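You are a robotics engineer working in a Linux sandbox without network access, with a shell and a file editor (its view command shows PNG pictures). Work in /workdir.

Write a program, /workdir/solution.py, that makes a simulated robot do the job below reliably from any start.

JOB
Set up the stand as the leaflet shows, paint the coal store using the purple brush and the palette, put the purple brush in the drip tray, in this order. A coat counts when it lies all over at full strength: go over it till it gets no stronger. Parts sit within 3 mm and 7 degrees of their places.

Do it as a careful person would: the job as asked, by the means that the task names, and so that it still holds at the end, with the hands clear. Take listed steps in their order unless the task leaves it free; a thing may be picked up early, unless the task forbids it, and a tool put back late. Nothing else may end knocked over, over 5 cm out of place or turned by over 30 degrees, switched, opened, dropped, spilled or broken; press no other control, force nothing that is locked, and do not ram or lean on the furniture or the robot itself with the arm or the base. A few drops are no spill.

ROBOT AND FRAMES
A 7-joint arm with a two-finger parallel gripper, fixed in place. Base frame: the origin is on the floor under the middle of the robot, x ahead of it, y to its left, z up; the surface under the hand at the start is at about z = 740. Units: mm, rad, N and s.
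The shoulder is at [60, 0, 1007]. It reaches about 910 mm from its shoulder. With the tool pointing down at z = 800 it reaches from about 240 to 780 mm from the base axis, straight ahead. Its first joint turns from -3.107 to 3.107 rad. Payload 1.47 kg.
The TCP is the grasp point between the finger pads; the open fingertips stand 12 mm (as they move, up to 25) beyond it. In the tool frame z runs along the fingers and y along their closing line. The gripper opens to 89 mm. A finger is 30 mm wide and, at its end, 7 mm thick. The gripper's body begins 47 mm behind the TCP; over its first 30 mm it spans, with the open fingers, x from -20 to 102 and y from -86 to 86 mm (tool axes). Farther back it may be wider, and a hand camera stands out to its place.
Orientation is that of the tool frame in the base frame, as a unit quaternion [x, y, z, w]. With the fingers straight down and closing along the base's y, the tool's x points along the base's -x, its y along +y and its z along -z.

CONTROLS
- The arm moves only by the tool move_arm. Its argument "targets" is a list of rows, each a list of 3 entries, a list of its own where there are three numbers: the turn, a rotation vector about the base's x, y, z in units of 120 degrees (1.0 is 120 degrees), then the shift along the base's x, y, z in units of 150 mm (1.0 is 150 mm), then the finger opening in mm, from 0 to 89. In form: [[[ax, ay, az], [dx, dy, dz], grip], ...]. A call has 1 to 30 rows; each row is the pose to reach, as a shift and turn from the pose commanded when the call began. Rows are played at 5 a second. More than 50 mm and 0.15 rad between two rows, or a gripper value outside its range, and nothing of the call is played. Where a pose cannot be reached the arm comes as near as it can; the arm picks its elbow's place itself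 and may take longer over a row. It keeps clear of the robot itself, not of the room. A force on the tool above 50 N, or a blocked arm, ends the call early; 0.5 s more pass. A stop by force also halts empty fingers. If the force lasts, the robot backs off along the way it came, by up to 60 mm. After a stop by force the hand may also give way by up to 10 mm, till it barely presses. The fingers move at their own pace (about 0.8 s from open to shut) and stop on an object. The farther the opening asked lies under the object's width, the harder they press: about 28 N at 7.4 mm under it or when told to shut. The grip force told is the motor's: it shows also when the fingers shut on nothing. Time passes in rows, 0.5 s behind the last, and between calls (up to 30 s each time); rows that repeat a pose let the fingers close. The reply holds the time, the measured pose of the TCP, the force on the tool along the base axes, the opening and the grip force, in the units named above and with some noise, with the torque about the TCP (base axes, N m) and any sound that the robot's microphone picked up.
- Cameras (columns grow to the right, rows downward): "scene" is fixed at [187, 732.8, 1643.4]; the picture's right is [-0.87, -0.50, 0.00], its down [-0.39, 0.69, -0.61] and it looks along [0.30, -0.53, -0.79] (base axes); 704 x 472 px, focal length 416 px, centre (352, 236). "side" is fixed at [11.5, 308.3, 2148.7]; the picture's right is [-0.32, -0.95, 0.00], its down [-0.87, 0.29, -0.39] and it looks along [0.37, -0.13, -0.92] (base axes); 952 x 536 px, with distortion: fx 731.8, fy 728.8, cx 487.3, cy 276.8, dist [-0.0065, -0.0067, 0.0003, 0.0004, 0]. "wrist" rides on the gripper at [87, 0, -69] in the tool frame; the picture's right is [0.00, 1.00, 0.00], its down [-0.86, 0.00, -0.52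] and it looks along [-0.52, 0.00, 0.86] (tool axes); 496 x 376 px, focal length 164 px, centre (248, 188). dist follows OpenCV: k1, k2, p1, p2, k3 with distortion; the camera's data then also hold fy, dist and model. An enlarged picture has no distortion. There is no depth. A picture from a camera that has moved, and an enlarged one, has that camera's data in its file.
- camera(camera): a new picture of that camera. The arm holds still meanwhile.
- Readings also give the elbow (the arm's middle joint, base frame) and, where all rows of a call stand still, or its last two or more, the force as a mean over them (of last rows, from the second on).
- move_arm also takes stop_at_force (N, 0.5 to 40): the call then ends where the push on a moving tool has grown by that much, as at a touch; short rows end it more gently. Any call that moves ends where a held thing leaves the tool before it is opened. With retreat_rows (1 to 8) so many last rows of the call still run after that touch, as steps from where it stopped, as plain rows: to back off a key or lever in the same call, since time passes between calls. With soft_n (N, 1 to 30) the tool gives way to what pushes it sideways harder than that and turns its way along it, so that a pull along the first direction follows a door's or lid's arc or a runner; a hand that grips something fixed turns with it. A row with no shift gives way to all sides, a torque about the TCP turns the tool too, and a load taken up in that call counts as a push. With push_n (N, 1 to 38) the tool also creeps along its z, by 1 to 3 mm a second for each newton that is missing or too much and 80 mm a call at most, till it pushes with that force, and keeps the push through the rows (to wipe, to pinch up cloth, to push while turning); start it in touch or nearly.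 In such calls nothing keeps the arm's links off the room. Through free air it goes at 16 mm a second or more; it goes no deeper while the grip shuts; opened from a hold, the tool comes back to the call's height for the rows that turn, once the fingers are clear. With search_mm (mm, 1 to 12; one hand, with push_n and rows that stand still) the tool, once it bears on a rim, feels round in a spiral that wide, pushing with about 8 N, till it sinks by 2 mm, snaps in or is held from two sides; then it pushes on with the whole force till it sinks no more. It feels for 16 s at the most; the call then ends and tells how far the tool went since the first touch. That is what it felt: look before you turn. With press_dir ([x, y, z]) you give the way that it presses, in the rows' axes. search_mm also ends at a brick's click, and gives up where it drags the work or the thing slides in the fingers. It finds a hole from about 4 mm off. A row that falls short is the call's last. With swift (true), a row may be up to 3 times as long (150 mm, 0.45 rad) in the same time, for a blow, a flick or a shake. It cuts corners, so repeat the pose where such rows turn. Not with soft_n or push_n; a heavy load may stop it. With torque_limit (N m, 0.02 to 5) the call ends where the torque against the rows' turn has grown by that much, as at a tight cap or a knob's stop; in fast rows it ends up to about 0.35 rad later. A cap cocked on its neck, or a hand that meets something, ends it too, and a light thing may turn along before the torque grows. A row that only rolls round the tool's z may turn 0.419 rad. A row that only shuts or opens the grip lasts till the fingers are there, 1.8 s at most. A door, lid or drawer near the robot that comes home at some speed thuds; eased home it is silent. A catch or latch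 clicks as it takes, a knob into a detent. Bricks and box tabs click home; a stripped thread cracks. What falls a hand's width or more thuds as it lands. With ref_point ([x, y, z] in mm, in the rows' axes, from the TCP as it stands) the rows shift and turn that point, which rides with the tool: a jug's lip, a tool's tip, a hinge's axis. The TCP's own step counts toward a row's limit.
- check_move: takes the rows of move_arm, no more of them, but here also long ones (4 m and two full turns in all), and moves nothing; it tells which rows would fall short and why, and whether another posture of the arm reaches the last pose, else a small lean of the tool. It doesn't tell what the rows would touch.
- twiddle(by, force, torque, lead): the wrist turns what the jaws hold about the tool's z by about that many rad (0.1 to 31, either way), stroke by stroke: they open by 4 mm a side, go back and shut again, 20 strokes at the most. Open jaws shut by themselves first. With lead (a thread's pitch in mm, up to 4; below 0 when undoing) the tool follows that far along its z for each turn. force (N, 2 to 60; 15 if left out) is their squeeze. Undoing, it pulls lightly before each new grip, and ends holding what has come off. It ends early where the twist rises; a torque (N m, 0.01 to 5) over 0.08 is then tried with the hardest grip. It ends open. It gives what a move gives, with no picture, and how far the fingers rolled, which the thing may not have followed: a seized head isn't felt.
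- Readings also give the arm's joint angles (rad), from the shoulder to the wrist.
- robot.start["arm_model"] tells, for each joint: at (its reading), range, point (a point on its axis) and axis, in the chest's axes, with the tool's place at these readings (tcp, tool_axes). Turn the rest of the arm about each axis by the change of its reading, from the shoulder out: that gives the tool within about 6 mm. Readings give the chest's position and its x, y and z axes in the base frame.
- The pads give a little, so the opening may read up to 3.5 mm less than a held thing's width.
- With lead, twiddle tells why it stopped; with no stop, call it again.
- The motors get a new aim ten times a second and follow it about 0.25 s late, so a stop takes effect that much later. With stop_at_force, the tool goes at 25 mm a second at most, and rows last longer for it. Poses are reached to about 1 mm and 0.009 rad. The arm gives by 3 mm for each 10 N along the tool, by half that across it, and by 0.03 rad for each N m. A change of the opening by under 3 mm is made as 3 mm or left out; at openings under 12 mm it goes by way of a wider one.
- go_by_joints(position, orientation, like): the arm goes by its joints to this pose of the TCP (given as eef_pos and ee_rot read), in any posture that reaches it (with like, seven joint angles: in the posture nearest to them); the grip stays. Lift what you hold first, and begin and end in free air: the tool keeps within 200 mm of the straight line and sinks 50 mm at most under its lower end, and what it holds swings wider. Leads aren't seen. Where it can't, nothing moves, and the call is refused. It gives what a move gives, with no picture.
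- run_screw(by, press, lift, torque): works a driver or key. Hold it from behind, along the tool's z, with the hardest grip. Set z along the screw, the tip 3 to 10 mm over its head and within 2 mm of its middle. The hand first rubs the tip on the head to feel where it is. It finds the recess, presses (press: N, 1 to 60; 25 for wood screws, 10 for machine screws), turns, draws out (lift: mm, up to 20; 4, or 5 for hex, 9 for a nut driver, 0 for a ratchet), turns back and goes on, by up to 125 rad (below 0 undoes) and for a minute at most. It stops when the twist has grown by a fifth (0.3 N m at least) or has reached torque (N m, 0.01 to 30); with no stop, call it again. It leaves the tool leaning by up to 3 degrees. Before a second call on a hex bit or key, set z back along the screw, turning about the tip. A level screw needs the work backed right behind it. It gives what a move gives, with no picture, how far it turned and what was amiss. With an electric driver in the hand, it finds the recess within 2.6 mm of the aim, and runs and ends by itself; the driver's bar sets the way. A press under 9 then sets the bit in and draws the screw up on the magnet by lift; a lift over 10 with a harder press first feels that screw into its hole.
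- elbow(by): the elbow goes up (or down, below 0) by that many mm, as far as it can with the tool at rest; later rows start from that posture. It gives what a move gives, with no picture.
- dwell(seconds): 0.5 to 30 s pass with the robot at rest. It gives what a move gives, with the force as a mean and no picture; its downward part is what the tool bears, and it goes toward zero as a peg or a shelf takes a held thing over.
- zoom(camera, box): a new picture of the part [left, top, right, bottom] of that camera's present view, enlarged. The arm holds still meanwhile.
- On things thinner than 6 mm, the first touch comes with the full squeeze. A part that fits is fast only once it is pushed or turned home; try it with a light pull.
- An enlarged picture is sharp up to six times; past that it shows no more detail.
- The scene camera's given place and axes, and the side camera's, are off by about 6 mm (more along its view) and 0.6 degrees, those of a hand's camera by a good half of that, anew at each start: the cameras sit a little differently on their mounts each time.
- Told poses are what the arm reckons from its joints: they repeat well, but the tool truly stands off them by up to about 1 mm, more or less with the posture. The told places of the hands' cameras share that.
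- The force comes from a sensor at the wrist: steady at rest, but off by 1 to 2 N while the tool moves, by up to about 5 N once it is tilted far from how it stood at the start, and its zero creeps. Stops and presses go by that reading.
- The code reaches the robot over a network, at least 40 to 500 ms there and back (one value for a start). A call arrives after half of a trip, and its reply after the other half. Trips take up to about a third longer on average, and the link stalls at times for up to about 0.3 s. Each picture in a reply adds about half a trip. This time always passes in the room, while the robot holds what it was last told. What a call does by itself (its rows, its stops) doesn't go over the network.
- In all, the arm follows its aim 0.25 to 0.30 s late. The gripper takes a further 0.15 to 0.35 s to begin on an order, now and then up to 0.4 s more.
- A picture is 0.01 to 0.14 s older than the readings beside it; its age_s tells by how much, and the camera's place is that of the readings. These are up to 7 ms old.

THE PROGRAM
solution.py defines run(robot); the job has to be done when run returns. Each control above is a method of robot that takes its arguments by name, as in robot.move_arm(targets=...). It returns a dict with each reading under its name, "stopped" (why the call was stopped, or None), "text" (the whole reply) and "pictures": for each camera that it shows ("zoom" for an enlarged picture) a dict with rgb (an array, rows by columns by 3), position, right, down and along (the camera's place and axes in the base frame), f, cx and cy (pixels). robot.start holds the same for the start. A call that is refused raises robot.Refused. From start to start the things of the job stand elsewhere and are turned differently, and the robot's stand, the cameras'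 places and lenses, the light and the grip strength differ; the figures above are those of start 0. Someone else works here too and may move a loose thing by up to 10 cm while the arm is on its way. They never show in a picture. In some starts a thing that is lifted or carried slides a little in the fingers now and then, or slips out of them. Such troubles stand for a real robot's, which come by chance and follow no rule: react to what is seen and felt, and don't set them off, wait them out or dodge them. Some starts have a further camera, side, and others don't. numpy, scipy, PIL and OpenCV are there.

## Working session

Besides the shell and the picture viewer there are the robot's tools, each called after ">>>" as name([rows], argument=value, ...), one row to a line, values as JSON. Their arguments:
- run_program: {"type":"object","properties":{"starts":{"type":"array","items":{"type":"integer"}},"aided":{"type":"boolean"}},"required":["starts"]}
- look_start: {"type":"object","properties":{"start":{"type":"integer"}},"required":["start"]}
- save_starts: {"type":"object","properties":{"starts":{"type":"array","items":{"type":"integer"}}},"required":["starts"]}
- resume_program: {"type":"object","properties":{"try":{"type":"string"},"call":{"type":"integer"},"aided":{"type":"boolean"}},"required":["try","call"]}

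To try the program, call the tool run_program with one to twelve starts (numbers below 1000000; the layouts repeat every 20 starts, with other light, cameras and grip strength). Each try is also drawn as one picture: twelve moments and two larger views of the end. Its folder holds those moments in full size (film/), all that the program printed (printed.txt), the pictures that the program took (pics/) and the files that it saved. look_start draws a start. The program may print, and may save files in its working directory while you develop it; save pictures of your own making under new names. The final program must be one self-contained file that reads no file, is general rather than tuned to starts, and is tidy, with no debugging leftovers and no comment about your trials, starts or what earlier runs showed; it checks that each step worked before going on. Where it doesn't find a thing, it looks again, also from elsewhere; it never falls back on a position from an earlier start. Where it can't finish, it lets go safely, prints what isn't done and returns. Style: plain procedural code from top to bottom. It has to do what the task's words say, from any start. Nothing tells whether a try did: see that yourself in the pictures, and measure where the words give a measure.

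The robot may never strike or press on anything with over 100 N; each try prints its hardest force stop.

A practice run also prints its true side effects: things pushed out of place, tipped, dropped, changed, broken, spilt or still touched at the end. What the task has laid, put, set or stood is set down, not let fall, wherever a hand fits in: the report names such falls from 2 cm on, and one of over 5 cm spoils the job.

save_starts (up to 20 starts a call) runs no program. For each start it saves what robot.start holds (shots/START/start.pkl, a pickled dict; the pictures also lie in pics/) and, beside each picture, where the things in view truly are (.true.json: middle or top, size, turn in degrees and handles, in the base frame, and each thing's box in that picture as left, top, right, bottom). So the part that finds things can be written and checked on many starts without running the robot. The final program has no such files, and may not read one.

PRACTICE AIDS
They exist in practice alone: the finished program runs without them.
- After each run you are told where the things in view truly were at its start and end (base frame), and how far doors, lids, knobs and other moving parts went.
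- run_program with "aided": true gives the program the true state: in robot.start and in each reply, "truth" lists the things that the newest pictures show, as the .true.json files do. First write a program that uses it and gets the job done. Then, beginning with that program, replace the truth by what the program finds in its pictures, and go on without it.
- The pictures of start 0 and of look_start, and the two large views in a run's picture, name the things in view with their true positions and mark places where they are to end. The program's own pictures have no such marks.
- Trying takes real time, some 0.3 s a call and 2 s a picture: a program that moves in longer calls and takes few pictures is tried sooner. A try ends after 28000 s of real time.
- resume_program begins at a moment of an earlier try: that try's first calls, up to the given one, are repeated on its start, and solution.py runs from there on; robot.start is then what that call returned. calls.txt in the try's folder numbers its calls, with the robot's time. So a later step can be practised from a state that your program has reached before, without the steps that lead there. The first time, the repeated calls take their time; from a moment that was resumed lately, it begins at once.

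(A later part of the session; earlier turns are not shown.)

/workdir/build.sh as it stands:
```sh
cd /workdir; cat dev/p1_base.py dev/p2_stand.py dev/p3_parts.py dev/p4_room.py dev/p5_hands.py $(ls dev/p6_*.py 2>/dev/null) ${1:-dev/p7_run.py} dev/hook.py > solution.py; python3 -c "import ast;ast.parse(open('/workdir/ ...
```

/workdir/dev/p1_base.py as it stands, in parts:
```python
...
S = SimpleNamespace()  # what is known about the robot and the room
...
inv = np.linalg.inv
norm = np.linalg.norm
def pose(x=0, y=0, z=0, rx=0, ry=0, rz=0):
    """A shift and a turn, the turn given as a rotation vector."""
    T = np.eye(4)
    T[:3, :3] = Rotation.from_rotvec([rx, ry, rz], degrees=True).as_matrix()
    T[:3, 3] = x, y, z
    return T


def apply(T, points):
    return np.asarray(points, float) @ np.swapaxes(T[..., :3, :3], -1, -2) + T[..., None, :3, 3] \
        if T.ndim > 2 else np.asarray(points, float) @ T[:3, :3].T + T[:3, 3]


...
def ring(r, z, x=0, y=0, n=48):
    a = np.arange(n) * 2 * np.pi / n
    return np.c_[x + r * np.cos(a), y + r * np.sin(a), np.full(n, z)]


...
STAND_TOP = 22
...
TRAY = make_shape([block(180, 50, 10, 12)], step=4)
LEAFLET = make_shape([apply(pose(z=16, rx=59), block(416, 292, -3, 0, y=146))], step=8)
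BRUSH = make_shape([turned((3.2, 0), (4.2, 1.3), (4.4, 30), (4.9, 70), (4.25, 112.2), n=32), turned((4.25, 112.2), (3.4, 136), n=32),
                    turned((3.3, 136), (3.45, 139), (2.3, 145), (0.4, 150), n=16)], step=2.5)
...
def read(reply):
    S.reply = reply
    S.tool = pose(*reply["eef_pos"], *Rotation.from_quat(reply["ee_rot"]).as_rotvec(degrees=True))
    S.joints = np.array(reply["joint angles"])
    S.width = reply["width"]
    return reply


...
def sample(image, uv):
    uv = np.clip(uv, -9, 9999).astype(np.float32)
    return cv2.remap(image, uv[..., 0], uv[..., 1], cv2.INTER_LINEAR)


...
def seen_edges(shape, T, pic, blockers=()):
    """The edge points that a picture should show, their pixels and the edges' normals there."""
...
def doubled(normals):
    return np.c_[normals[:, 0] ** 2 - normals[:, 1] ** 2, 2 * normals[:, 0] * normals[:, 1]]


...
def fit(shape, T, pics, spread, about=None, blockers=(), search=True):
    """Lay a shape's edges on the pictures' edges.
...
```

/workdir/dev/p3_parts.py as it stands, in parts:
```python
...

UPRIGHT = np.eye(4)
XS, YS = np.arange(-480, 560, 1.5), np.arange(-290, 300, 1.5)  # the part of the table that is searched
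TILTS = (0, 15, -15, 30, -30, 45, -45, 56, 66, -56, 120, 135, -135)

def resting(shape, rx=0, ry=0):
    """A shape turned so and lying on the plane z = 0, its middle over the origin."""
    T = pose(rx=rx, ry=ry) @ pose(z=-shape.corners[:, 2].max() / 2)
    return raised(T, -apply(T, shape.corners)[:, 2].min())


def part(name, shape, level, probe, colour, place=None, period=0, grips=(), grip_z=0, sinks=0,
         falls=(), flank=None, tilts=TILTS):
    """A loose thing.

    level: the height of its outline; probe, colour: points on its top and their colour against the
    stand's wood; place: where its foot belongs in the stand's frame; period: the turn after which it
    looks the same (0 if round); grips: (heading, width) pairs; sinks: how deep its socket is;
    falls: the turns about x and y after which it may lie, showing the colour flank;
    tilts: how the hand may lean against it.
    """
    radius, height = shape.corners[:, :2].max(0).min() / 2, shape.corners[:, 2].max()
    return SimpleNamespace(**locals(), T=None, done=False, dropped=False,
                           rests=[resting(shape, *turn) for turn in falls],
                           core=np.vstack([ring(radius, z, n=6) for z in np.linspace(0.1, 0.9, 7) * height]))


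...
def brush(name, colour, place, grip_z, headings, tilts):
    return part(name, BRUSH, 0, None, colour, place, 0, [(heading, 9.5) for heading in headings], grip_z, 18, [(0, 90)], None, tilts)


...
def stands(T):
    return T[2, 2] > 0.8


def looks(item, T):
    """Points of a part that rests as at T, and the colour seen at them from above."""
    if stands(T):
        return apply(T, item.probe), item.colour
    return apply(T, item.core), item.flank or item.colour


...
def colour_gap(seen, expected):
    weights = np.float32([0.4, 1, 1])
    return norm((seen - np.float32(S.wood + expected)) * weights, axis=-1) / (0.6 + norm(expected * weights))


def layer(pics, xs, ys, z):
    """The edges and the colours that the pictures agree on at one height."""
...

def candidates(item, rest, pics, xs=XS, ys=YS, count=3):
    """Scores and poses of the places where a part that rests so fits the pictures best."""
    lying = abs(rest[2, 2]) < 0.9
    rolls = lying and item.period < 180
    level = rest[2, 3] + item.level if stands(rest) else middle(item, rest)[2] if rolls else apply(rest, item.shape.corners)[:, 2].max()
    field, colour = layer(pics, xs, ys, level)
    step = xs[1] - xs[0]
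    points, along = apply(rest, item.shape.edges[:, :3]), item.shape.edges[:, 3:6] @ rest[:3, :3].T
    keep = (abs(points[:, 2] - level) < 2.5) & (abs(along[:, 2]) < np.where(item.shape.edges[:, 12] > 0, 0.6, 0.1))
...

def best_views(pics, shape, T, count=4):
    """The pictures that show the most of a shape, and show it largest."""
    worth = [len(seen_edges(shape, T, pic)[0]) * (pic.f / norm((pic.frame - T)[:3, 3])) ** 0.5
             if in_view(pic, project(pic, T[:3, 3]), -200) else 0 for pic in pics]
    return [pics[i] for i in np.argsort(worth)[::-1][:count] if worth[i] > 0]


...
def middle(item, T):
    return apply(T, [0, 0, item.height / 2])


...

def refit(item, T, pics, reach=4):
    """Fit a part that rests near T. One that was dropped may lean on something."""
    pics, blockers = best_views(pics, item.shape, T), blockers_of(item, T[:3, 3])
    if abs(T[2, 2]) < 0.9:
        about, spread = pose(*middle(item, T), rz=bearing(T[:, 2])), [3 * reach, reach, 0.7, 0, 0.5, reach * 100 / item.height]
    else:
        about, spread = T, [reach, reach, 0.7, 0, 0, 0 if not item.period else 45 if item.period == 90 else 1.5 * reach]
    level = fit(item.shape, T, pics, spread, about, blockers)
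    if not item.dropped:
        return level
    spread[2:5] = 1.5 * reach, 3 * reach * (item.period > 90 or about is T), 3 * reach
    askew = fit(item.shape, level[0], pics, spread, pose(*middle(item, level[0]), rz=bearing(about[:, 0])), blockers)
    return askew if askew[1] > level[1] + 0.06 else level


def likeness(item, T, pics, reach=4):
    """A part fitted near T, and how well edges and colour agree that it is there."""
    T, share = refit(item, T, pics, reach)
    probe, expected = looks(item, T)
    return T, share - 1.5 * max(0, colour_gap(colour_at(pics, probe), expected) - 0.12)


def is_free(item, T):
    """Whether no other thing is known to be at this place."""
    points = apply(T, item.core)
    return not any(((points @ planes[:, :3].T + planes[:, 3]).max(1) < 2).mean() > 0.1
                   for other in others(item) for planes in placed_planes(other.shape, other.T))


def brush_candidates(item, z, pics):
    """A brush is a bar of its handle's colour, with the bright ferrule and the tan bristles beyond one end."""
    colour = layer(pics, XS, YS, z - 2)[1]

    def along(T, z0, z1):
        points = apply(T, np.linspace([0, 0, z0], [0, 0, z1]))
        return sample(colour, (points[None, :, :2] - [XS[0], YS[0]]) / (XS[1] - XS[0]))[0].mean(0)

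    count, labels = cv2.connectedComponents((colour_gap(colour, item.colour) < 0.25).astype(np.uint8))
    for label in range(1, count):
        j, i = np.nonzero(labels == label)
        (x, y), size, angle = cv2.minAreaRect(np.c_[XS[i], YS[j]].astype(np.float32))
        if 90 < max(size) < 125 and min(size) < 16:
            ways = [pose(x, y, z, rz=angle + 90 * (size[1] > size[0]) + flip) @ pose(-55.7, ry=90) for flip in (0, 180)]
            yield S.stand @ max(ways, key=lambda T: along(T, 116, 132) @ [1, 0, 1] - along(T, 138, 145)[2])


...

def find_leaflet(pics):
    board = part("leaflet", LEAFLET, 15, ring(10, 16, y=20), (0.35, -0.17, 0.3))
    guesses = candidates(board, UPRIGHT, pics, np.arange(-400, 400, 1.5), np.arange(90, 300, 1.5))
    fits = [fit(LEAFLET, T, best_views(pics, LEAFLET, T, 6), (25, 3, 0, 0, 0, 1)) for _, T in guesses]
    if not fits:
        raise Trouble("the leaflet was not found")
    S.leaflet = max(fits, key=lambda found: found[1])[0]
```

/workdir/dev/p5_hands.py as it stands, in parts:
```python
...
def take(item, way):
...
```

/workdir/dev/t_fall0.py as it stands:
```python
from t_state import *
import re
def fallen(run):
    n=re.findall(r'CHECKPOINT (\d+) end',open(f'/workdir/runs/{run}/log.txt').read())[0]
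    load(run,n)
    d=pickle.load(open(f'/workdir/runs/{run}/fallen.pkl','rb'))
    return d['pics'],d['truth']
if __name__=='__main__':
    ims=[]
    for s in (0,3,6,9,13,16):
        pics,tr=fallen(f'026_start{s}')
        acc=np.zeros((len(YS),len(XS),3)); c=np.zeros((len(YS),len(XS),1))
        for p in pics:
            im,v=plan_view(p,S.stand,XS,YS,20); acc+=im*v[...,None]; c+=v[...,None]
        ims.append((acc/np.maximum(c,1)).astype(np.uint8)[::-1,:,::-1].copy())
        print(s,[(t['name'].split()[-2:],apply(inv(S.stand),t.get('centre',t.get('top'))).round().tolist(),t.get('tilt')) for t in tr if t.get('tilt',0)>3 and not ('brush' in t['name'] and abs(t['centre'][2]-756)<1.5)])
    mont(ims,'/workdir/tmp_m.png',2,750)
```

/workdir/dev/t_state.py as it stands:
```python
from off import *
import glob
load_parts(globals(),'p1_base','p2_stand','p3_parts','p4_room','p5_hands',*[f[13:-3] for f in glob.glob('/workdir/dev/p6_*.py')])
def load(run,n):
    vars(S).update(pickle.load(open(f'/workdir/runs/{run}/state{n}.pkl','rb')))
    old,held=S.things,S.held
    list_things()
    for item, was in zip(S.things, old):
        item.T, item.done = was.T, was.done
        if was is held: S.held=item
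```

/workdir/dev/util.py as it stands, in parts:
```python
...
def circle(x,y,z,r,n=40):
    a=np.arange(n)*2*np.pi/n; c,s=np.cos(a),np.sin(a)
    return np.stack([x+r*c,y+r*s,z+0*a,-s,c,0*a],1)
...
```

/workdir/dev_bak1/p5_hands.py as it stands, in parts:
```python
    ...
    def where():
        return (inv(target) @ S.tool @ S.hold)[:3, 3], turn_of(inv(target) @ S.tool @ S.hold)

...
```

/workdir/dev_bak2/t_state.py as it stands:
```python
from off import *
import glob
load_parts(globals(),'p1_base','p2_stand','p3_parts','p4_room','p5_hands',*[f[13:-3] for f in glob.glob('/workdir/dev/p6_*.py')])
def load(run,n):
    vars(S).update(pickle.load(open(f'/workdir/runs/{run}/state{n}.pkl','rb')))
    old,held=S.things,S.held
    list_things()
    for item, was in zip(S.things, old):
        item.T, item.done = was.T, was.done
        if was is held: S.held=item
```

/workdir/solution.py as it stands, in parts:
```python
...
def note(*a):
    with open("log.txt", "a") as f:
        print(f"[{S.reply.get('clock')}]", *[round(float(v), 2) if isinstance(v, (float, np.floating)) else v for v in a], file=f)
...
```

View /workdir/tmp_m.png

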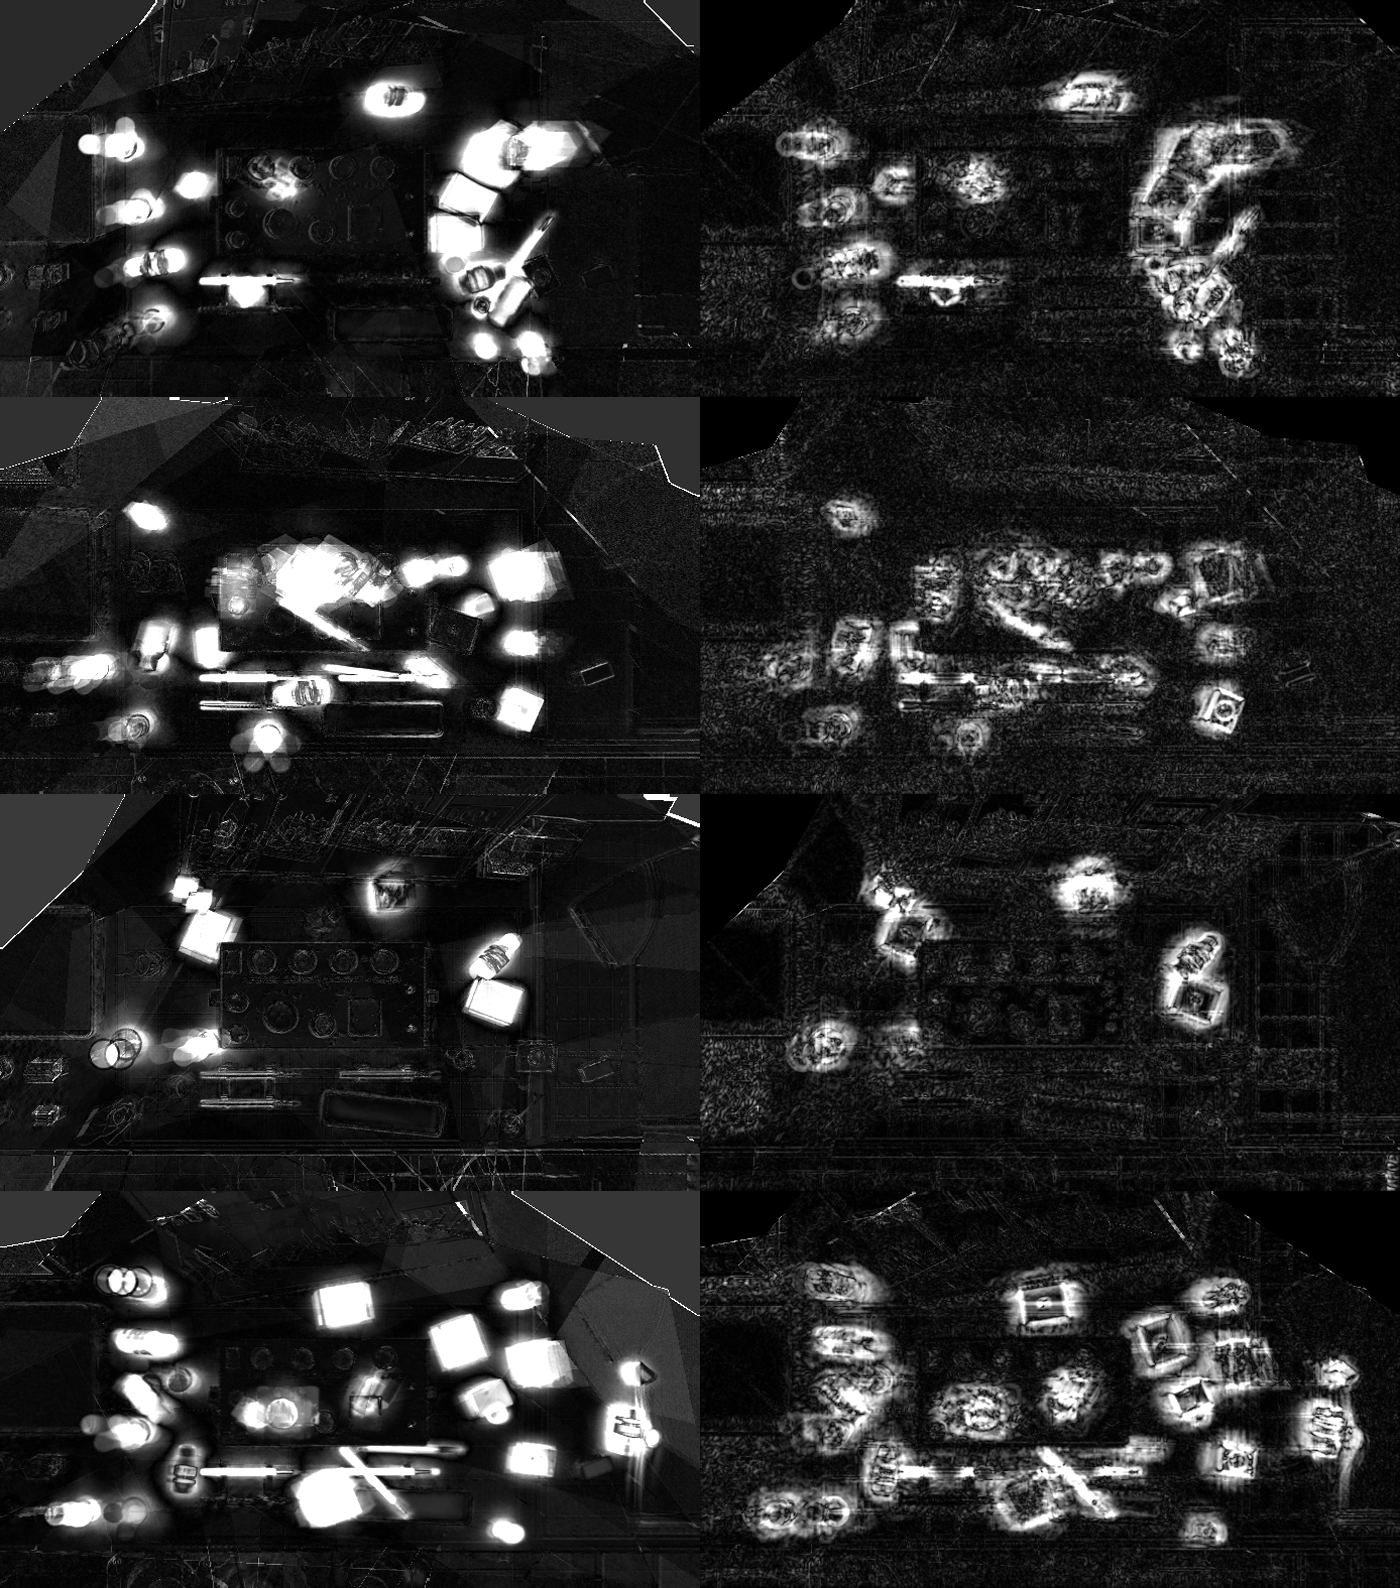

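```bash
cd /workdir && python3 - <<'E'
s=open('dev/p3_parts.py').read()
a=s.index('def candidates('); b=s.index('def best_views')
s=s[:a]+'''def standing_guesses(item, pics, xs=XS, ys=YS):
    """The poses on the table where a thing's outline and colour fit the pictures best."""
    field, colour = layer(pics, xs, ys, item.level)
    step, edges = xs[1] - xs[0], item.shape.edges
    edges = edges[(abs(edges[:, 2] - item.level) < 2.5) & (abs(edges[:, 5]) < np.where(edges[:, 12] > 0, 0.6, 0.03))]
    half = int(norm(edges[:, :2], axis=1).max() / step) + 2

    def spread_over(image, points, weights):
        kernel = np.zeros((2 * half + 1,) * 2, np.float32)
        np.add.at(kernel, tuple(np.rint(points[:, 1::-1] / step + half).astype(int).T), weights / len(points))
        return cv2.filter2D(np.ascontiguousarray(image), -1, kernel, borderType=cv2.BORDER_CONSTANT)

    yaws = range(-20, 21) if item.shape is LEAFLET else range(0, 180, 3) if item.period > 90 else [0]
    scores = np.array([sum(spread_over(field[..., k], apply(pose(rz=yaw), edges[:, :3]), doubled(apply(pose(rz=yaw + 90), edges[:, 3:6]))[:, k])
                           for k in (0, 1)) for yaw in yaws])
    score = scores.max(0) - np.maximum(colour_gap(spread_over(colour, item.probe, 1), item.colour) - 0.08, 0)
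    for _ in range(3):
        _, best, _, (i, j) = cv2.minMaxLoc(score)
        if best > 0.1:
            yield S.stand @ pose(xs[i], ys[j], rz=yaws[scores[:, j, i].argmax()])
        cv2.circle(score, (i, j), int(20 / step), -1, -1)


def fallen_guesses(item, pics):
    """The poses, in any rest and at any height, that fit best where the table has changed since the first look."""
    levels = np.arange(0, 100, 5)
    field, colour = map(np.array, zip(*[layer(pics, XS, YS, z) for z in levels]))
    change = colour - [layer(S.first_look, XS, YS, z)[1] for z in levels]
    change = np.minimum(norm(change - np.median(change[2], axis=(0, 1)), axis=-1) / 0.25, 1)
    field = field.reshape(-1, 2)

    def cells(points):
        return np.rint(points / [XS[1] - XS[0], YS[1] - YS[0], 5]).astype(int) @ [1, len(XS), len(XS) * len(YS)]

    found = []
    for rest in UPRIGHT, *item.rests:
        E = item.shape.edges
        up = E[:, 6:9] @ rest[2, :3] > 0.01, E[:, 9:12] @ rest[2, :3] > 0.01
        E = E[np.where(E[:, 12] > 0, up[0] | up[1], up[0] != up[1]) & (abs(E[:, 3:6] @ rest[2, :3]) < 0.7)]
        E = E[apply(rest, E[:, :3])[:, 2] > middle(item, rest)[2] - 3]
        E = E[::len(E) // 60 + 1]
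        merit = (0.5 * change - np.clip(colour_gap(colour, looks(item, rest)[1]) - 0.1, 0, 0.5)).ravel()
        for support in (0, 11, STAND_TOP):
            z = middle(item, rest)[2] + support
            j, i = np.nonzero(cv2.blur(change[round(z / 5)], (9, 9)) > 0.5)
            i, j = i[(i + j) % 2 == 0], j[(i + j) % 2 == 0]
            spots = (j * len(XS) + i)[:, None]
            for yaw in range(0, 360, round(350 / item.height) if item.period or abs(rest[2, 2]) < 0.9 else 360)[:len(spots)]:
                T = pose(z=support, rz=yaw) @ rest
                across = apply(pose(rz=90), E[:, 3:6] @ T[:3, :3].T)[:, :2]
                directions = doubled(across / norm(across, axis=1, keepdims=True)).astype(np.float32)
                score = np.einsum("pnk,nk->p", field.take(spots + cells(apply(T, E[:, :3])), 0, mode="clip"), directions) / len(E)
                score += merit.take(spots + cells(looks(item, T)[0]), mode="clip").mean(1)
                for _ in range(3):
                    k = score.argmax()
                    found.append((score[k], S.stand @ pose(XS[i[k]], YS[j[k]]) @ T))
                    score[np.hypot(i - i[k], j - j[k]) < 20] = -1
    guesses = []
    for _, T in sorted(found, key=lambda entry: -entry[0]):
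        if all(norm(apply(T, item.core[::6]) - apply(U, item.core[::6]), axis=1).max() > 14 and not (stands(T) and stands(U) and norm((T - U)[:3, 3]) < 8) for U in guesses) and is_free(item, T):
            guesses.append(T)
            if len(guesses) == 12:
                break
    return guesses


'''+s[b:]
a=s.index('def brush_candidates'); b=s.index('def find_leaflet')
s=s[:a]+'''def racked_guesses(item, pics):
    """A brush on its rack is a bar of its handle's colour, with the bright ferrule and the tan bristles beyond one end."""
    colour = layer(pics, XS, YS, RACK_Z - 2)[1]

    def along(T, z0, z1):
        points = apply(T, np.linspace([0, 0, z0], [0, 0, z1]))
        return sample(colour, (points[None, :, :2] - [XS[0], YS[0]]) / (XS[1] - XS[0]))[0].mean(0)

    count, labels = cv2.connectedComponents((colour_gap(colour, item.colour) < 0.25).astype(np.uint8))
    for label in range(1, count):
        j, i = np.nonzero(labels == label)
        (x, y), size, angle = cv2.minAreaRect(np.c_[XS[i], YS[j]].astype(np.float32))
        if 90 < max(size) < 125 and min(size) < 16:
            ways = [pose(x, y, RACK_Z, rz=angle + 90 * (size[1] > size[0]) + flip) @ pose(-55.7, ry=90) for flip in (0, 180)]
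            yield S.stand @ max(ways, key=lambda T: along(T, 116, 132) @ [1, 0, 1] - along(T, 138, 145)[2])


def locate(item, pics):
    """Look for a thing in the pictures: as things are laid out and, later on, also as it may have fallen."""
    found = [(0.42, None, False)]
    for dropped in (False, True)[:1 + (pics is not S.first_look and item is not S.tray)]:
        for guess in (fallen_guesses if dropped else racked_guesses if item.shape is BRUSH else standing_guesses)(item, pics):
            if is_free(item, guess):
                T, score = likeness(item, guess, pics, dropped)
                note("  candidate", item.name, dropped, score, apply(inv(S.stand), middle(item, T)), np.degrees(np.arccos(T[2, 2].clip(-1, 1))).round(), "from", apply(inv(S.stand), middle(item, guess)))
                found.append((score - 0.08 * dropped, T, dropped))
    _, item.T, item.dropped = max(found, key=lambda entry: entry[0])


'''+s[b:]
s=s.replace('''    guesses = candidates(board, UPRIGHT, pics, np.arange(-400, 400, 1.5), np.arange(90, 300, 1.5))
    fits = [fit(LEAFLET, T, best_views(pics, LEAFLET, T, 6), (25, 3, 0, 0, 0, 1)) for _, T in guesses]''','''    guesses = standing_guesses(board, pics, np.arange(-400, 400, 1.5), np.arange(90, 300, 1.5))
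    fits = [fit(LEAFLET, T, best_views(pics, LEAFLET, T, 6), (25, 3, 0, 0, 0, 1)) for T in guesses]''')
s=s.replace('def refit(item, T, pics, reach=4):','def refit(item, T, pics, dropped, reach):').replace('if not item.dropped:','if not dropped:')
s=s.replace('def likeness(item, T, pics, reach=4):','def likeness(item, T, pics, dropped, reach=4):').replace('refit(item, T, pics, reach)','refit(item, T, pics, dropped, reach)')
s=s.replace('UPRIGHT = np.eye(4)\n','UPRIGHT = np.eye(4)\nRACK_Z = 16  # of a brush on its rack\n')
s=s.replace("for z in np.linspace(0.1, 0.9, 7) * height]))","for z in np.array([0.1, 0.15, 0.4, 0.65, 0.7, 0.8, 0.9]) * height]))")
open('dev/p3_parts.py','w').write(s)
E
cat > dev/t_fall2.py <<'E'
from t_fall0 import *
import t_state
key={'brown pot':'brown','red pot':'red paint','cream pot':'cream','grey pot':'grey','thimble cup':'cup','coal store':'store','drip tray':'tray','red brush':'round brush'}
s=int(sys.argv[1]); only=sys.argv[2].split(',') if len(sys.argv)>2 else None
log=[]
t_state.note=lambda *a:log.append(a)
pics,tr=fallen(f'026_start{s}')
if not os.environ.get('SHIFT'): pics=pickle.load(open(f'/workdir/runs/026_start{s}/same.pkl','rb'))
S.first_look=pickle.load(open(f'/workdir/sv/{s}.pkl','rb'))['pics']
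tr=list({(t['name'],tuple(np.round(np.array(t.get('centre',t.get('top')))/4))):t for t in tr}.values())
def cen(t): return apply(inv(S.stand),t.get('centre',t.get('top')))
for it in S.things: it.T=None
for t in tr:
    it=[i for i in S.things if key.get(i.name,i.name) in t['name']][0]; c=cen(t)
    if only and not any(o in it.name for o in only): continue
    if it.shape is TRAY or (t.get('tilt',0)<3 and t['foot_top_z'][0]<742) or (it.shape is BRUSH and abs(c[2]-16)<1.5 and t['tilt']<92): continue
    rest=[cen(u) for u in tr if u is not t and norm(cen(u)-c)>5 and 'tray' not in u['name']]
    t_state.is_free=lambda item,T: min(norm(apply(inv(S.stand),middle(item,T))-r) for r in rest)>(10 if item.shape is BRUSH else 20)
    t0=time.time(); log.clear(); locate(it,pics)
    L=[l for l in log if l[2]]
    rank=[k for k,l in enumerate(L) if norm(l[4]-c)<6 and abs(l[5]-t['tilt'])<12]
    wrong=max([l[3] for l in log if norm(l[4]-c)>6 or abs(l[5]-t['tilt'])>12],default=0)
    if only:
        for l in log: print(*l)
    if it.T is None: print(s,it.name,'NOT FOUND',c.round(),t['tilt'],'rank',rank[:3],[round(L[k][3],2) for k in rank[:3]],round(time.time()-t0),flush=True); continue
    m=apply(inv(S.stand),middle(it,it.T)); tilt=np.degrees(np.arccos(it.T[2,2].clip(-1,1)))
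    bad=norm(c-m)>6 or abs(tilt-t['tilt'])>12
    print(s,it.name,'BAD' if bad else 'ok',round(max(l[3] for l in log),2),'wrong',round(wrong,2),'rank',rank[:3],c.round(),'err',round(norm(m-c),1),'tilt',round(tilt),t['tilt'],round(time.time()-t0),flush=True)
    it.T=None
E
sed -i '1a import os' dev/t_fall2.py
cd dev && export OMP_NUM_THREADS=1 OPENBLAS_NUM_THREADS=1 && rm /tmp/f_*.txt; (for s in 0 3; do echo $s; done | timeout 570 xargs -P 2 -I{} sh -c 'python3 t_fall2.py {} > /tmp/f_{}.txt 2>&1'); cat /tmp/f_*.txt | cut -c1-150
```

```text
0 brown pot ok 0.65 wrong 0.5 rank [0, 2] [-251.  -92.   17.] err 0.9 tilt 90 90 36
0 red pot ok 0.8 wrong 0.49 rank [0, 1, 2] [108. 151.  17.] err 0.5 tilt 90 90 35
0 cream pot ok 0.68 wrong 0.56 rank [0, 1, 2] [ 276. -147.   17.] err 1.1 tilt 89 90 35
0 grey pot ok 0.68 wrong 0.57 rank [0, 2, 3] [ 236. -113.   17.] err 0.4 tilt 90 90 37
0 thimble cup ok 0.8 wrong 0.5 rank [0, 9] [196. -93.  13.] err 1.1 tilt 179 180 32
0 sponge ok 0.77 wrong 0.6 rank [0, 1, 2] [-115. -132.   12.] err 1.4 tilt 89 93 36
0 handle ok 0.64 wrong 0.45 rank [0, 6, 7] [-62.  28.  39.] err 0.9 tilt 89 89 37
0 coal store BAD 0.57 wrong 0.57 rank [0, 6, 10] [254.  62.  24.] err 17.6 tilt 93 88 50
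Traceback (most recent call last):
  File "/workdir/dev/t_fall2.py", line 20, in <module>
    t0=time.time(); log.clear(); locate(it,pics)
                                 ~~~~~~^^^^^^^^^
  File "p3_parts", line 247, in locate
  File "p3_parts", line 151, in fallen_guesses
  File "p3_parts", line 76, in looks
  File "p1_base", line 40, in apply
ValueError: matmul: Input operand 0 does not have enough dimensions (has 0, gufunc core with signature (n?,k),(k,m?)->(n?,m?) requires 1)
3 brown pot ok 0.54 wrong 0.37 rank [0] [ -31. -139.   18.] err 0.6 tilt 90 90 36
3 red pot ok 0.69 wrong 0.55 rank [0, 1] [54. 23. 40.] err 1.0 tilt 90 89 36
3 cream pot ok 0.81 wrong 0.33 rank [0, 1, 2] [-253.  -70.   18.] err 0.6 tilt 90 90 37
3 grey pot ok 0.72 wrong 0.58 rank [0, 1, 3] [-123.   12.   40.] err 1.2 tilt 90 91 35
3 thimble cup ok 0.8 wrong 0.74 rank [0, 2] [236.  -9.  15.] err 1.5 tilt 85 85 31
3 sponge ok 0.71 wrong 0.6 rank [0, 1, 2] [136.  38.  33.] err 1.0 tilt 90 90 36
3 handle ok 0.73 wrong 0.61 rank [0, 5, 6] [-170.  -75.   18.] err 1.9 tilt 91 90 36
3 coal store ok 0.66 wrong 0.46 rank [0, 10] [-20.  25.  51.] err 1.8 tilt 143 142 50
3 palette ok 0.65 wrong 0.5 rank [0, 1] [ 159. -111.   22.] err 1.4 tilt 92 90 32
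Traceback (most recent call last):
  File "/workdir/dev/t_fall2.py", line 20, in <module>
    t0=time.time(); log.clear(); locate(it,pics)
                                 ~~~~~~^^^^^^^^^
  File "p3_parts", line 247, in locate
  File "p3_parts", line 151, in fallen_guesses
  File "p3_parts", line 76, in looks
  File "p1_base", line 40, in apply
ValueError: matmul: Input operand 0 does not have enough dimensions (has 0, gufunc core with signature (n?,k),(k,m?)->(n?,m?) requires 1)
```

```bash
cd /workdir && python3 - <<'E'
s=open('dev/p3_parts.py').read()
s=s.replace("part(name, BRUSH, 0, None, colour,","part(name, BRUSH, 0, ring(2, 20), colour,")
s=s.replace("rests=[resting(shape, *turn) for turn in falls]","rests=[UPRIGHT] * (shape is not BRUSH) + [resting(shape, *turn) for turn in falls]")
s=s.replace("for rest in UPRIGHT, *item.rests:","for rest in item.rests:")
open('dev/p3_parts.py','w').write(s)
E
cd dev && export OMP_NUM_THREADS=1 OPENBLAS_NUM_THREADS=1 && rm /tmp/f_*.txt; (python3 t_fall2.py 0 store > /tmp/f_0.txt 2>&1; python3 t_fall2.py 0 brush | grep -v cand >> /tmp/f_0.txt 2>&1;  python3 t_fall2.py 3 brush  | grep -v cand >> /tmp/f_0.txt 2>&1; python3 t_fall2.py 16 > /tmp/f_16.txt 2>&1 ) & (for s in 6 9; do timeout 570 python3 t_fall2.py $s > /tmp/f_$s.txt 2>&1; done); wait; cat /tmp/f_*.txt | cut -c1-150
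```

```text
  candidate coal store False 0.2245449721813202 [196.08 -52.03  33.51] 0.0 from [192.   -53.    33.65]
  candidate coal store False -0.2964320059768648 [255.8   70.47  33.23] 0.0 from [253.5   70.    33.65]
  candidate coal store False 0.2967875003814697 [234.53  27.11  32.9 ] 0.0 from [237.    28.    33.65]
  candidate coal store True 0.3340869276523306 [253.17  61.95  23.53] 88.0 from [253.5   62.5   24.26]
  candidate coal store True 0.5710758566856384 [261.25  78.13  22.67] 93.0 from [258.    76.    24.26]
  candidate coal store True 0.42857155203819275 [257.47  70.94  25.45] 127.0 from [262.5   80.5   27.28]
  candidate coal store True 0.39119580388069153 [199.2  -48.22  27.72] 29.0 from [193.5  -54.5   33.65]
  candidate coal store True 0.5598563551902771 [261.17  78.18  23.04] 93.0 from [249.    73.    35.26]
  candidate coal store True -0.19541692934385768 [256.85  70.37  30.25] 4.0 from [255.    70.    33.65]
  candidate coal store True 0.3346225128547522 [253.23  62.03  23.23] 88.0 from [243.    64.    35.26]
  candidate coal store True 0.36318832635879517 [186.13 -48.46  33.15] 0.0 from [186.   -50.    33.65]
  candidate coal store True -0.2506100968766165 [195.03  67.16  33.29] 7.0 from [196.5   71.5   33.65]
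  candidate coal store True 0.37028583884239197 [248.58  72.24  35.51] 139.0 from [252.    82.    38.28]
  candidate coal store True 0.3314083093658009 [253.27  62.04  23.13] 88.0 from [246.    70.    24.26]
  candidate coal store True 0.25957441329956055 [211.42 -58.57  55.71] 0.0 from [202.5  -57.5   55.65]
0 coal store BAD 0.57 wrong 0.57 rank [0, 6, 10] [254.  62.  24.] err 17.6 tilt 93 88 41
0 red brush NOT FOUND [305. -74.   5.] 90 rank [0, 2, 3] [np.float64(0.29), np.float64(0.35), np.float64(0.25)] 29
3 red brush ok 0.58 wrong 0.54 rank [0] [  4. -41.  28.] err 2.3 tilt 90 90 31
3 purple brush ok 0.56 wrong 0.52 rank [0, 8] [  77. -112.   21.] err 1.7 tilt 95 95 30
16 brown pot ok 0.59 wrong 0.36 rank [1, 3, 10] [-109. -172.   17.] err 1.1 tilt 90 90 31
16 cream pot ok 0.84 wrong 0.41 rank [0, 1, 2] [-247. -181.   17.] err 0.5 tilt 90 90 32
16 thimble cup ok 0.83 wrong 0.52 rank [0] [-36.  31.  35.] err 1.1 tilt 180 180 29
16 sponge BAD 0.88 wrong 0.88 rank [1, 2, 3] [   3. -112.   13.] err 0.7 tilt 97 82 34
16 cradle BAD 0.97 wrong 0.97 rank [2, 8] [95. 40. 29.] err 1.0 tilt 180 0 32
16 red brush ok 0.58 wrong 0.55 rank [0, 2, 11] [121. -93.  26.] err 3.8 tilt 89 92 35
6 brown pot ok 0.62 wrong 0.44 rank [0] [301.  32.  46.] err 1.3 tilt 10 10 33
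6 cream pot ok 0.76 wrong 0.5 rank [0, 1, 2] [267. -96.  16.] err 0.6 tilt 90 90 27
6 grey pot BAD 0.62 wrong 0.62 rank [] [  86. -170.   26.] err 2.6 tilt 94 79 28
6 thimble cup ok 0.92 wrong 0.7 rank [0, 1, 3] [224. -24.  13.] err 0.7 tilt 85 85 22
6 sponge ok 0.76 wrong 0.55 rank [0, 1, 8] [-82. -56.  37.] err 0.5 tilt 90 90 27
6 handle ok 0.78 wrong 0.6 rank [0, 2, 4] [-281.   84.   16.] err 0.9 tilt 89 90 31
6 coal store BAD 0.57 wrong 0.57 rank [0] [60. 20. 45.] err 11.3 tilt 92 88 48
6 palette BAD 0.62 wrong 0.62 rank [0] [ 60. -35.  30.] err 15.0 tilt 90 0 35
6 red brush ok 0.53 wrong 0.52 rank [0, 2, 6] [186. -82.   4.] err 1.2 tilt 90 90 37
9 brown pot ok 0.72 wrong 0.39 rank [0, 1, 2] [258.  59.  17.] err 0.8 tilt 91 90 33
9 beaker ok 0.77 wrong 0.47 rank [0, 1] [100. 152.  22.] err 1.1 tilt 90 90 28
```

```bash
cd /workdir && python3 - <<'E'
s=open('dev/p3_parts.py').read()
a=s.index('def locate('); b=s.index('def find_leaflet')
s=s[:a]+'''def locate(item, pics):
    """Look for a thing in the pictures, as things are laid out and, after the first look, also as it may have
    fallen. Of the poses that fit, the one that explains the most edges counts."""
    guesses = [(0.08, T, False) for T in (racked_guesses if item.shape is BRUSH else standing_guesses)(item, pics)]
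    if pics is not S.first_look and item is not S.tray:
        guesses += [(lag, T, True) for lag, T in fallen_guesses(item, pics)]
    item.T, best = None, 0
    for bonus, guess, dropped in guesses:
        if is_free(item, guess):
            T, score = likeness(item, guess, pics, dropped)
            evidence = (score + bonus - 0.2) * max(len(seen_edges(item.shape, T, pic)[0]) for pic in pics)
            note("  candidate", item.name, dropped, score, apply(inv(S.stand), middle(item, T)), np.degrees(np.arccos(T[2, 2].clip(-1, 1))).round(), evidence, bonus)
            if score > 0.42 and evidence > best:
                item.T, item.dropped, best = T, dropped, evidence


'''+s[b:]
s=s.replace('''    guesses = []
    for _, T in sorted(found, key=lambda entry: -entry[0]):
        if all(norm(apply(T, item.core[::6]) - apply(U, item.core[::6]), axis=1).max() > 14 and not (stands(T) and stands(U) and norm((T - U)[:3, 3]) < 8) for U in guesses) and is_free(item, T):
            guesses.append(T)
            if len(guesses) == 12:
                break
    return guesses
''','''    guesses, ends = [], [[0, 0, 0], [0, 0, item.height]]
    for score, T in sorted(found, key=lambda entry: -entry[0]):
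        if len(guesses) < 10 and all(abs(apply(T - U, ends)).max() > 9 for _, U in guesses) and is_free(item, T):
            guesses.append((score, T))
    return [(score - guesses[0][0], T) for score, T in guesses]
''')
s=s.replace('''    """The poses, in any rest and at any height, that fit best where the table has changed since the first look."""''','''    """The poses, in any rest and at any height, that fit best where the table has changed since the first look,
    each with how far its score lags behind the best."""''')
s=s.replace('''    return apply(T, item.core), item.flank or item.colour''','''    return apply(T, item.core), np.linspace(item.flank or item.colour, item.colour, 4)[:3]''')
s=s.replace('''    """Points of a part that rests as at T, and the colour seen at them from above."""''','''    """Points of a part that rests as at T, and the colours that may be seen at them from above."""''')
s=s.replace('''    return norm((seen - np.float32(S.wood + expected)) * weights, axis=-1) / (0.6 + norm(expected * weights))''','''    return np.min([norm((seen - np.float32(S.wood + colour)) * weights, axis=-1) / (0.6 + norm(colour * weights))
                   for colour in np.unique(np.atleast_2d(expected), axis=0)], axis=0)''')
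s=s.replace('''    return SimpleNamespace(**locals(), T=None, done=False, dropped=False,''','''    return SimpleNamespace(**locals(), T=None, done=False, dropped=False,''')
s=s.replace("for z in np.array([0.1, 0.15, 0.4, 0.65, 0.7, 0.8, 0.9]) * height]))","for z in np.array([0.1, 0.15, 0.4, 0.65, 0.7, 0.8, 0.9]) * min(height, 118)]))")
open('dev/p3_parts.py','w').write(s)
s=open('dev/t_fall2.py').read()
s=s.replace("wrong=max([l[3] for","wrong=max([l[6] for").replace("round(max(l[3] for l in log),2)","round(max(log,key=lambda l:l[6])[3],2),round(max(l[6] for l in log))").replace("round(wrong,2)","round(wrong)")
open('dev/t_fall2.py','w').write(s)
E
cd dev && export OMP_NUM_THREADS=1 OPENBLAS_NUM_THREADS=1 && rm /tmp/f_*.txt; (for s in 13 0 3 6 16 9; do echo $s; done | xargs -P 2 -I{} sh -c 'python3 t_fall2.py {} > /tmp/f_{}.txt 2>&1') > /dev/null 2>&1 &
sleep 1; echo started
```

```text
started
```

```bash
cd /workdir && python3 - <<'E'
import re,glob,collections,numpy as np
d=collections.defaultdict(list)
for f in glob.glob('runs/02[4-6]*/log.txt'):
    prev=None;k=0
    for l in open(f):
        m=re.search(r'\] confirm (.*?) ([\d.]+) \[',l)
        if m:
            k=k+1 if prev==m[1] else 0; prev=m[1]
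            d[m[1],min(k,1)].append(float(m[2]))
        elif 'fit picture' not in l: prev=None
for k in sorted(d): print(k,len(d[k]),np.sort(d[k])[:7])
E
```

```text
('beaker', 0) 18 [0.91 0.94 0.94 0.94 0.95 0.95 0.95]
('beaker', 1) 18 [0.62 0.67 0.8  0.87 0.91 0.91 0.93]
('brown pot', 0) 25 [0.64 0.7  0.72 0.72 0.72 0.72 0.72]
('brown pot', 1) 25 [0.42 0.44 0.52 0.58 0.6  0.68 0.69]
('coal store', 0) 62 [0.14 0.16 0.17 0.21 0.21 0.21 0.23]
('coal store', 1) 16 [0.35 0.42 0.45 0.57 0.57 0.62 0.68]
('cradle', 0) 28 [0.3  0.89 0.94 0.95 0.95 0.96 0.96]
('cradle', 1) 23 [0.85 0.87 0.89 0.9  0.9  0.93 0.94]
('cream pot', 0) 22 [0.84 0.84 0.85 0.86 0.86 0.86 0.87]
('cream pot', 1) 22 [0.67 0.73 0.76 0.78 0.83 0.83 0.84]
('drip tray', 0) 1 [0.89]
('grey pot', 0) 25 [0.61 0.62 0.65 0.69 0.69 0.69 0.73]
('grey pot', 1) 23 [0.55 0.63 0.63 0.64 0.66 0.68 0.71]
('handle', 0) 19 [0.6  0.77 0.8  0.81 0.82 0.84 0.84]
('handle', 1) 19 [0.34 0.48 0.53 0.59 0.74 0.75 0.81]
('palette', 0) 22 [0.9  0.91 0.91 0.92 0.92 0.92 0.92]
('palette', 1) 21 [0.64 0.68 0.74 0.78 0.86 0.88 0.9 ]
('purple brush', 0) 2 [0.78 1.  ]
('purple brush', 1) 1 [0.81]
('red brush', 0) 7 [0.76 0.8  0.81 0.81 0.82 0.88 0.88]
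('red brush', 1) 7 [0.75 0.78 0.8  0.8  0.83 0.86 0.88]
('red pot', 0) 34 [0.72 0.73 0.74 0.75 0.77 0.77 0.77]
('red pot', 1) 32 [0.55 0.55 0.58 0.61 0.61 0.65 0.67]
('sponge', 0) 26 [0.75 0.81 0.81 0.81 0.82 0.85 0.85]
('sponge', 1) 24 [0.65 0.68 0.77 0.78 0.81 0.82 0.83]
('thimble cup', 0) 45 [0.22 0.24 0.24 0.26 0.54 0.56 0.58]
('thimble cup', 1) 40 [0.51 0.54 0.54 0.55 0.58 0.6  0.6 ]
```

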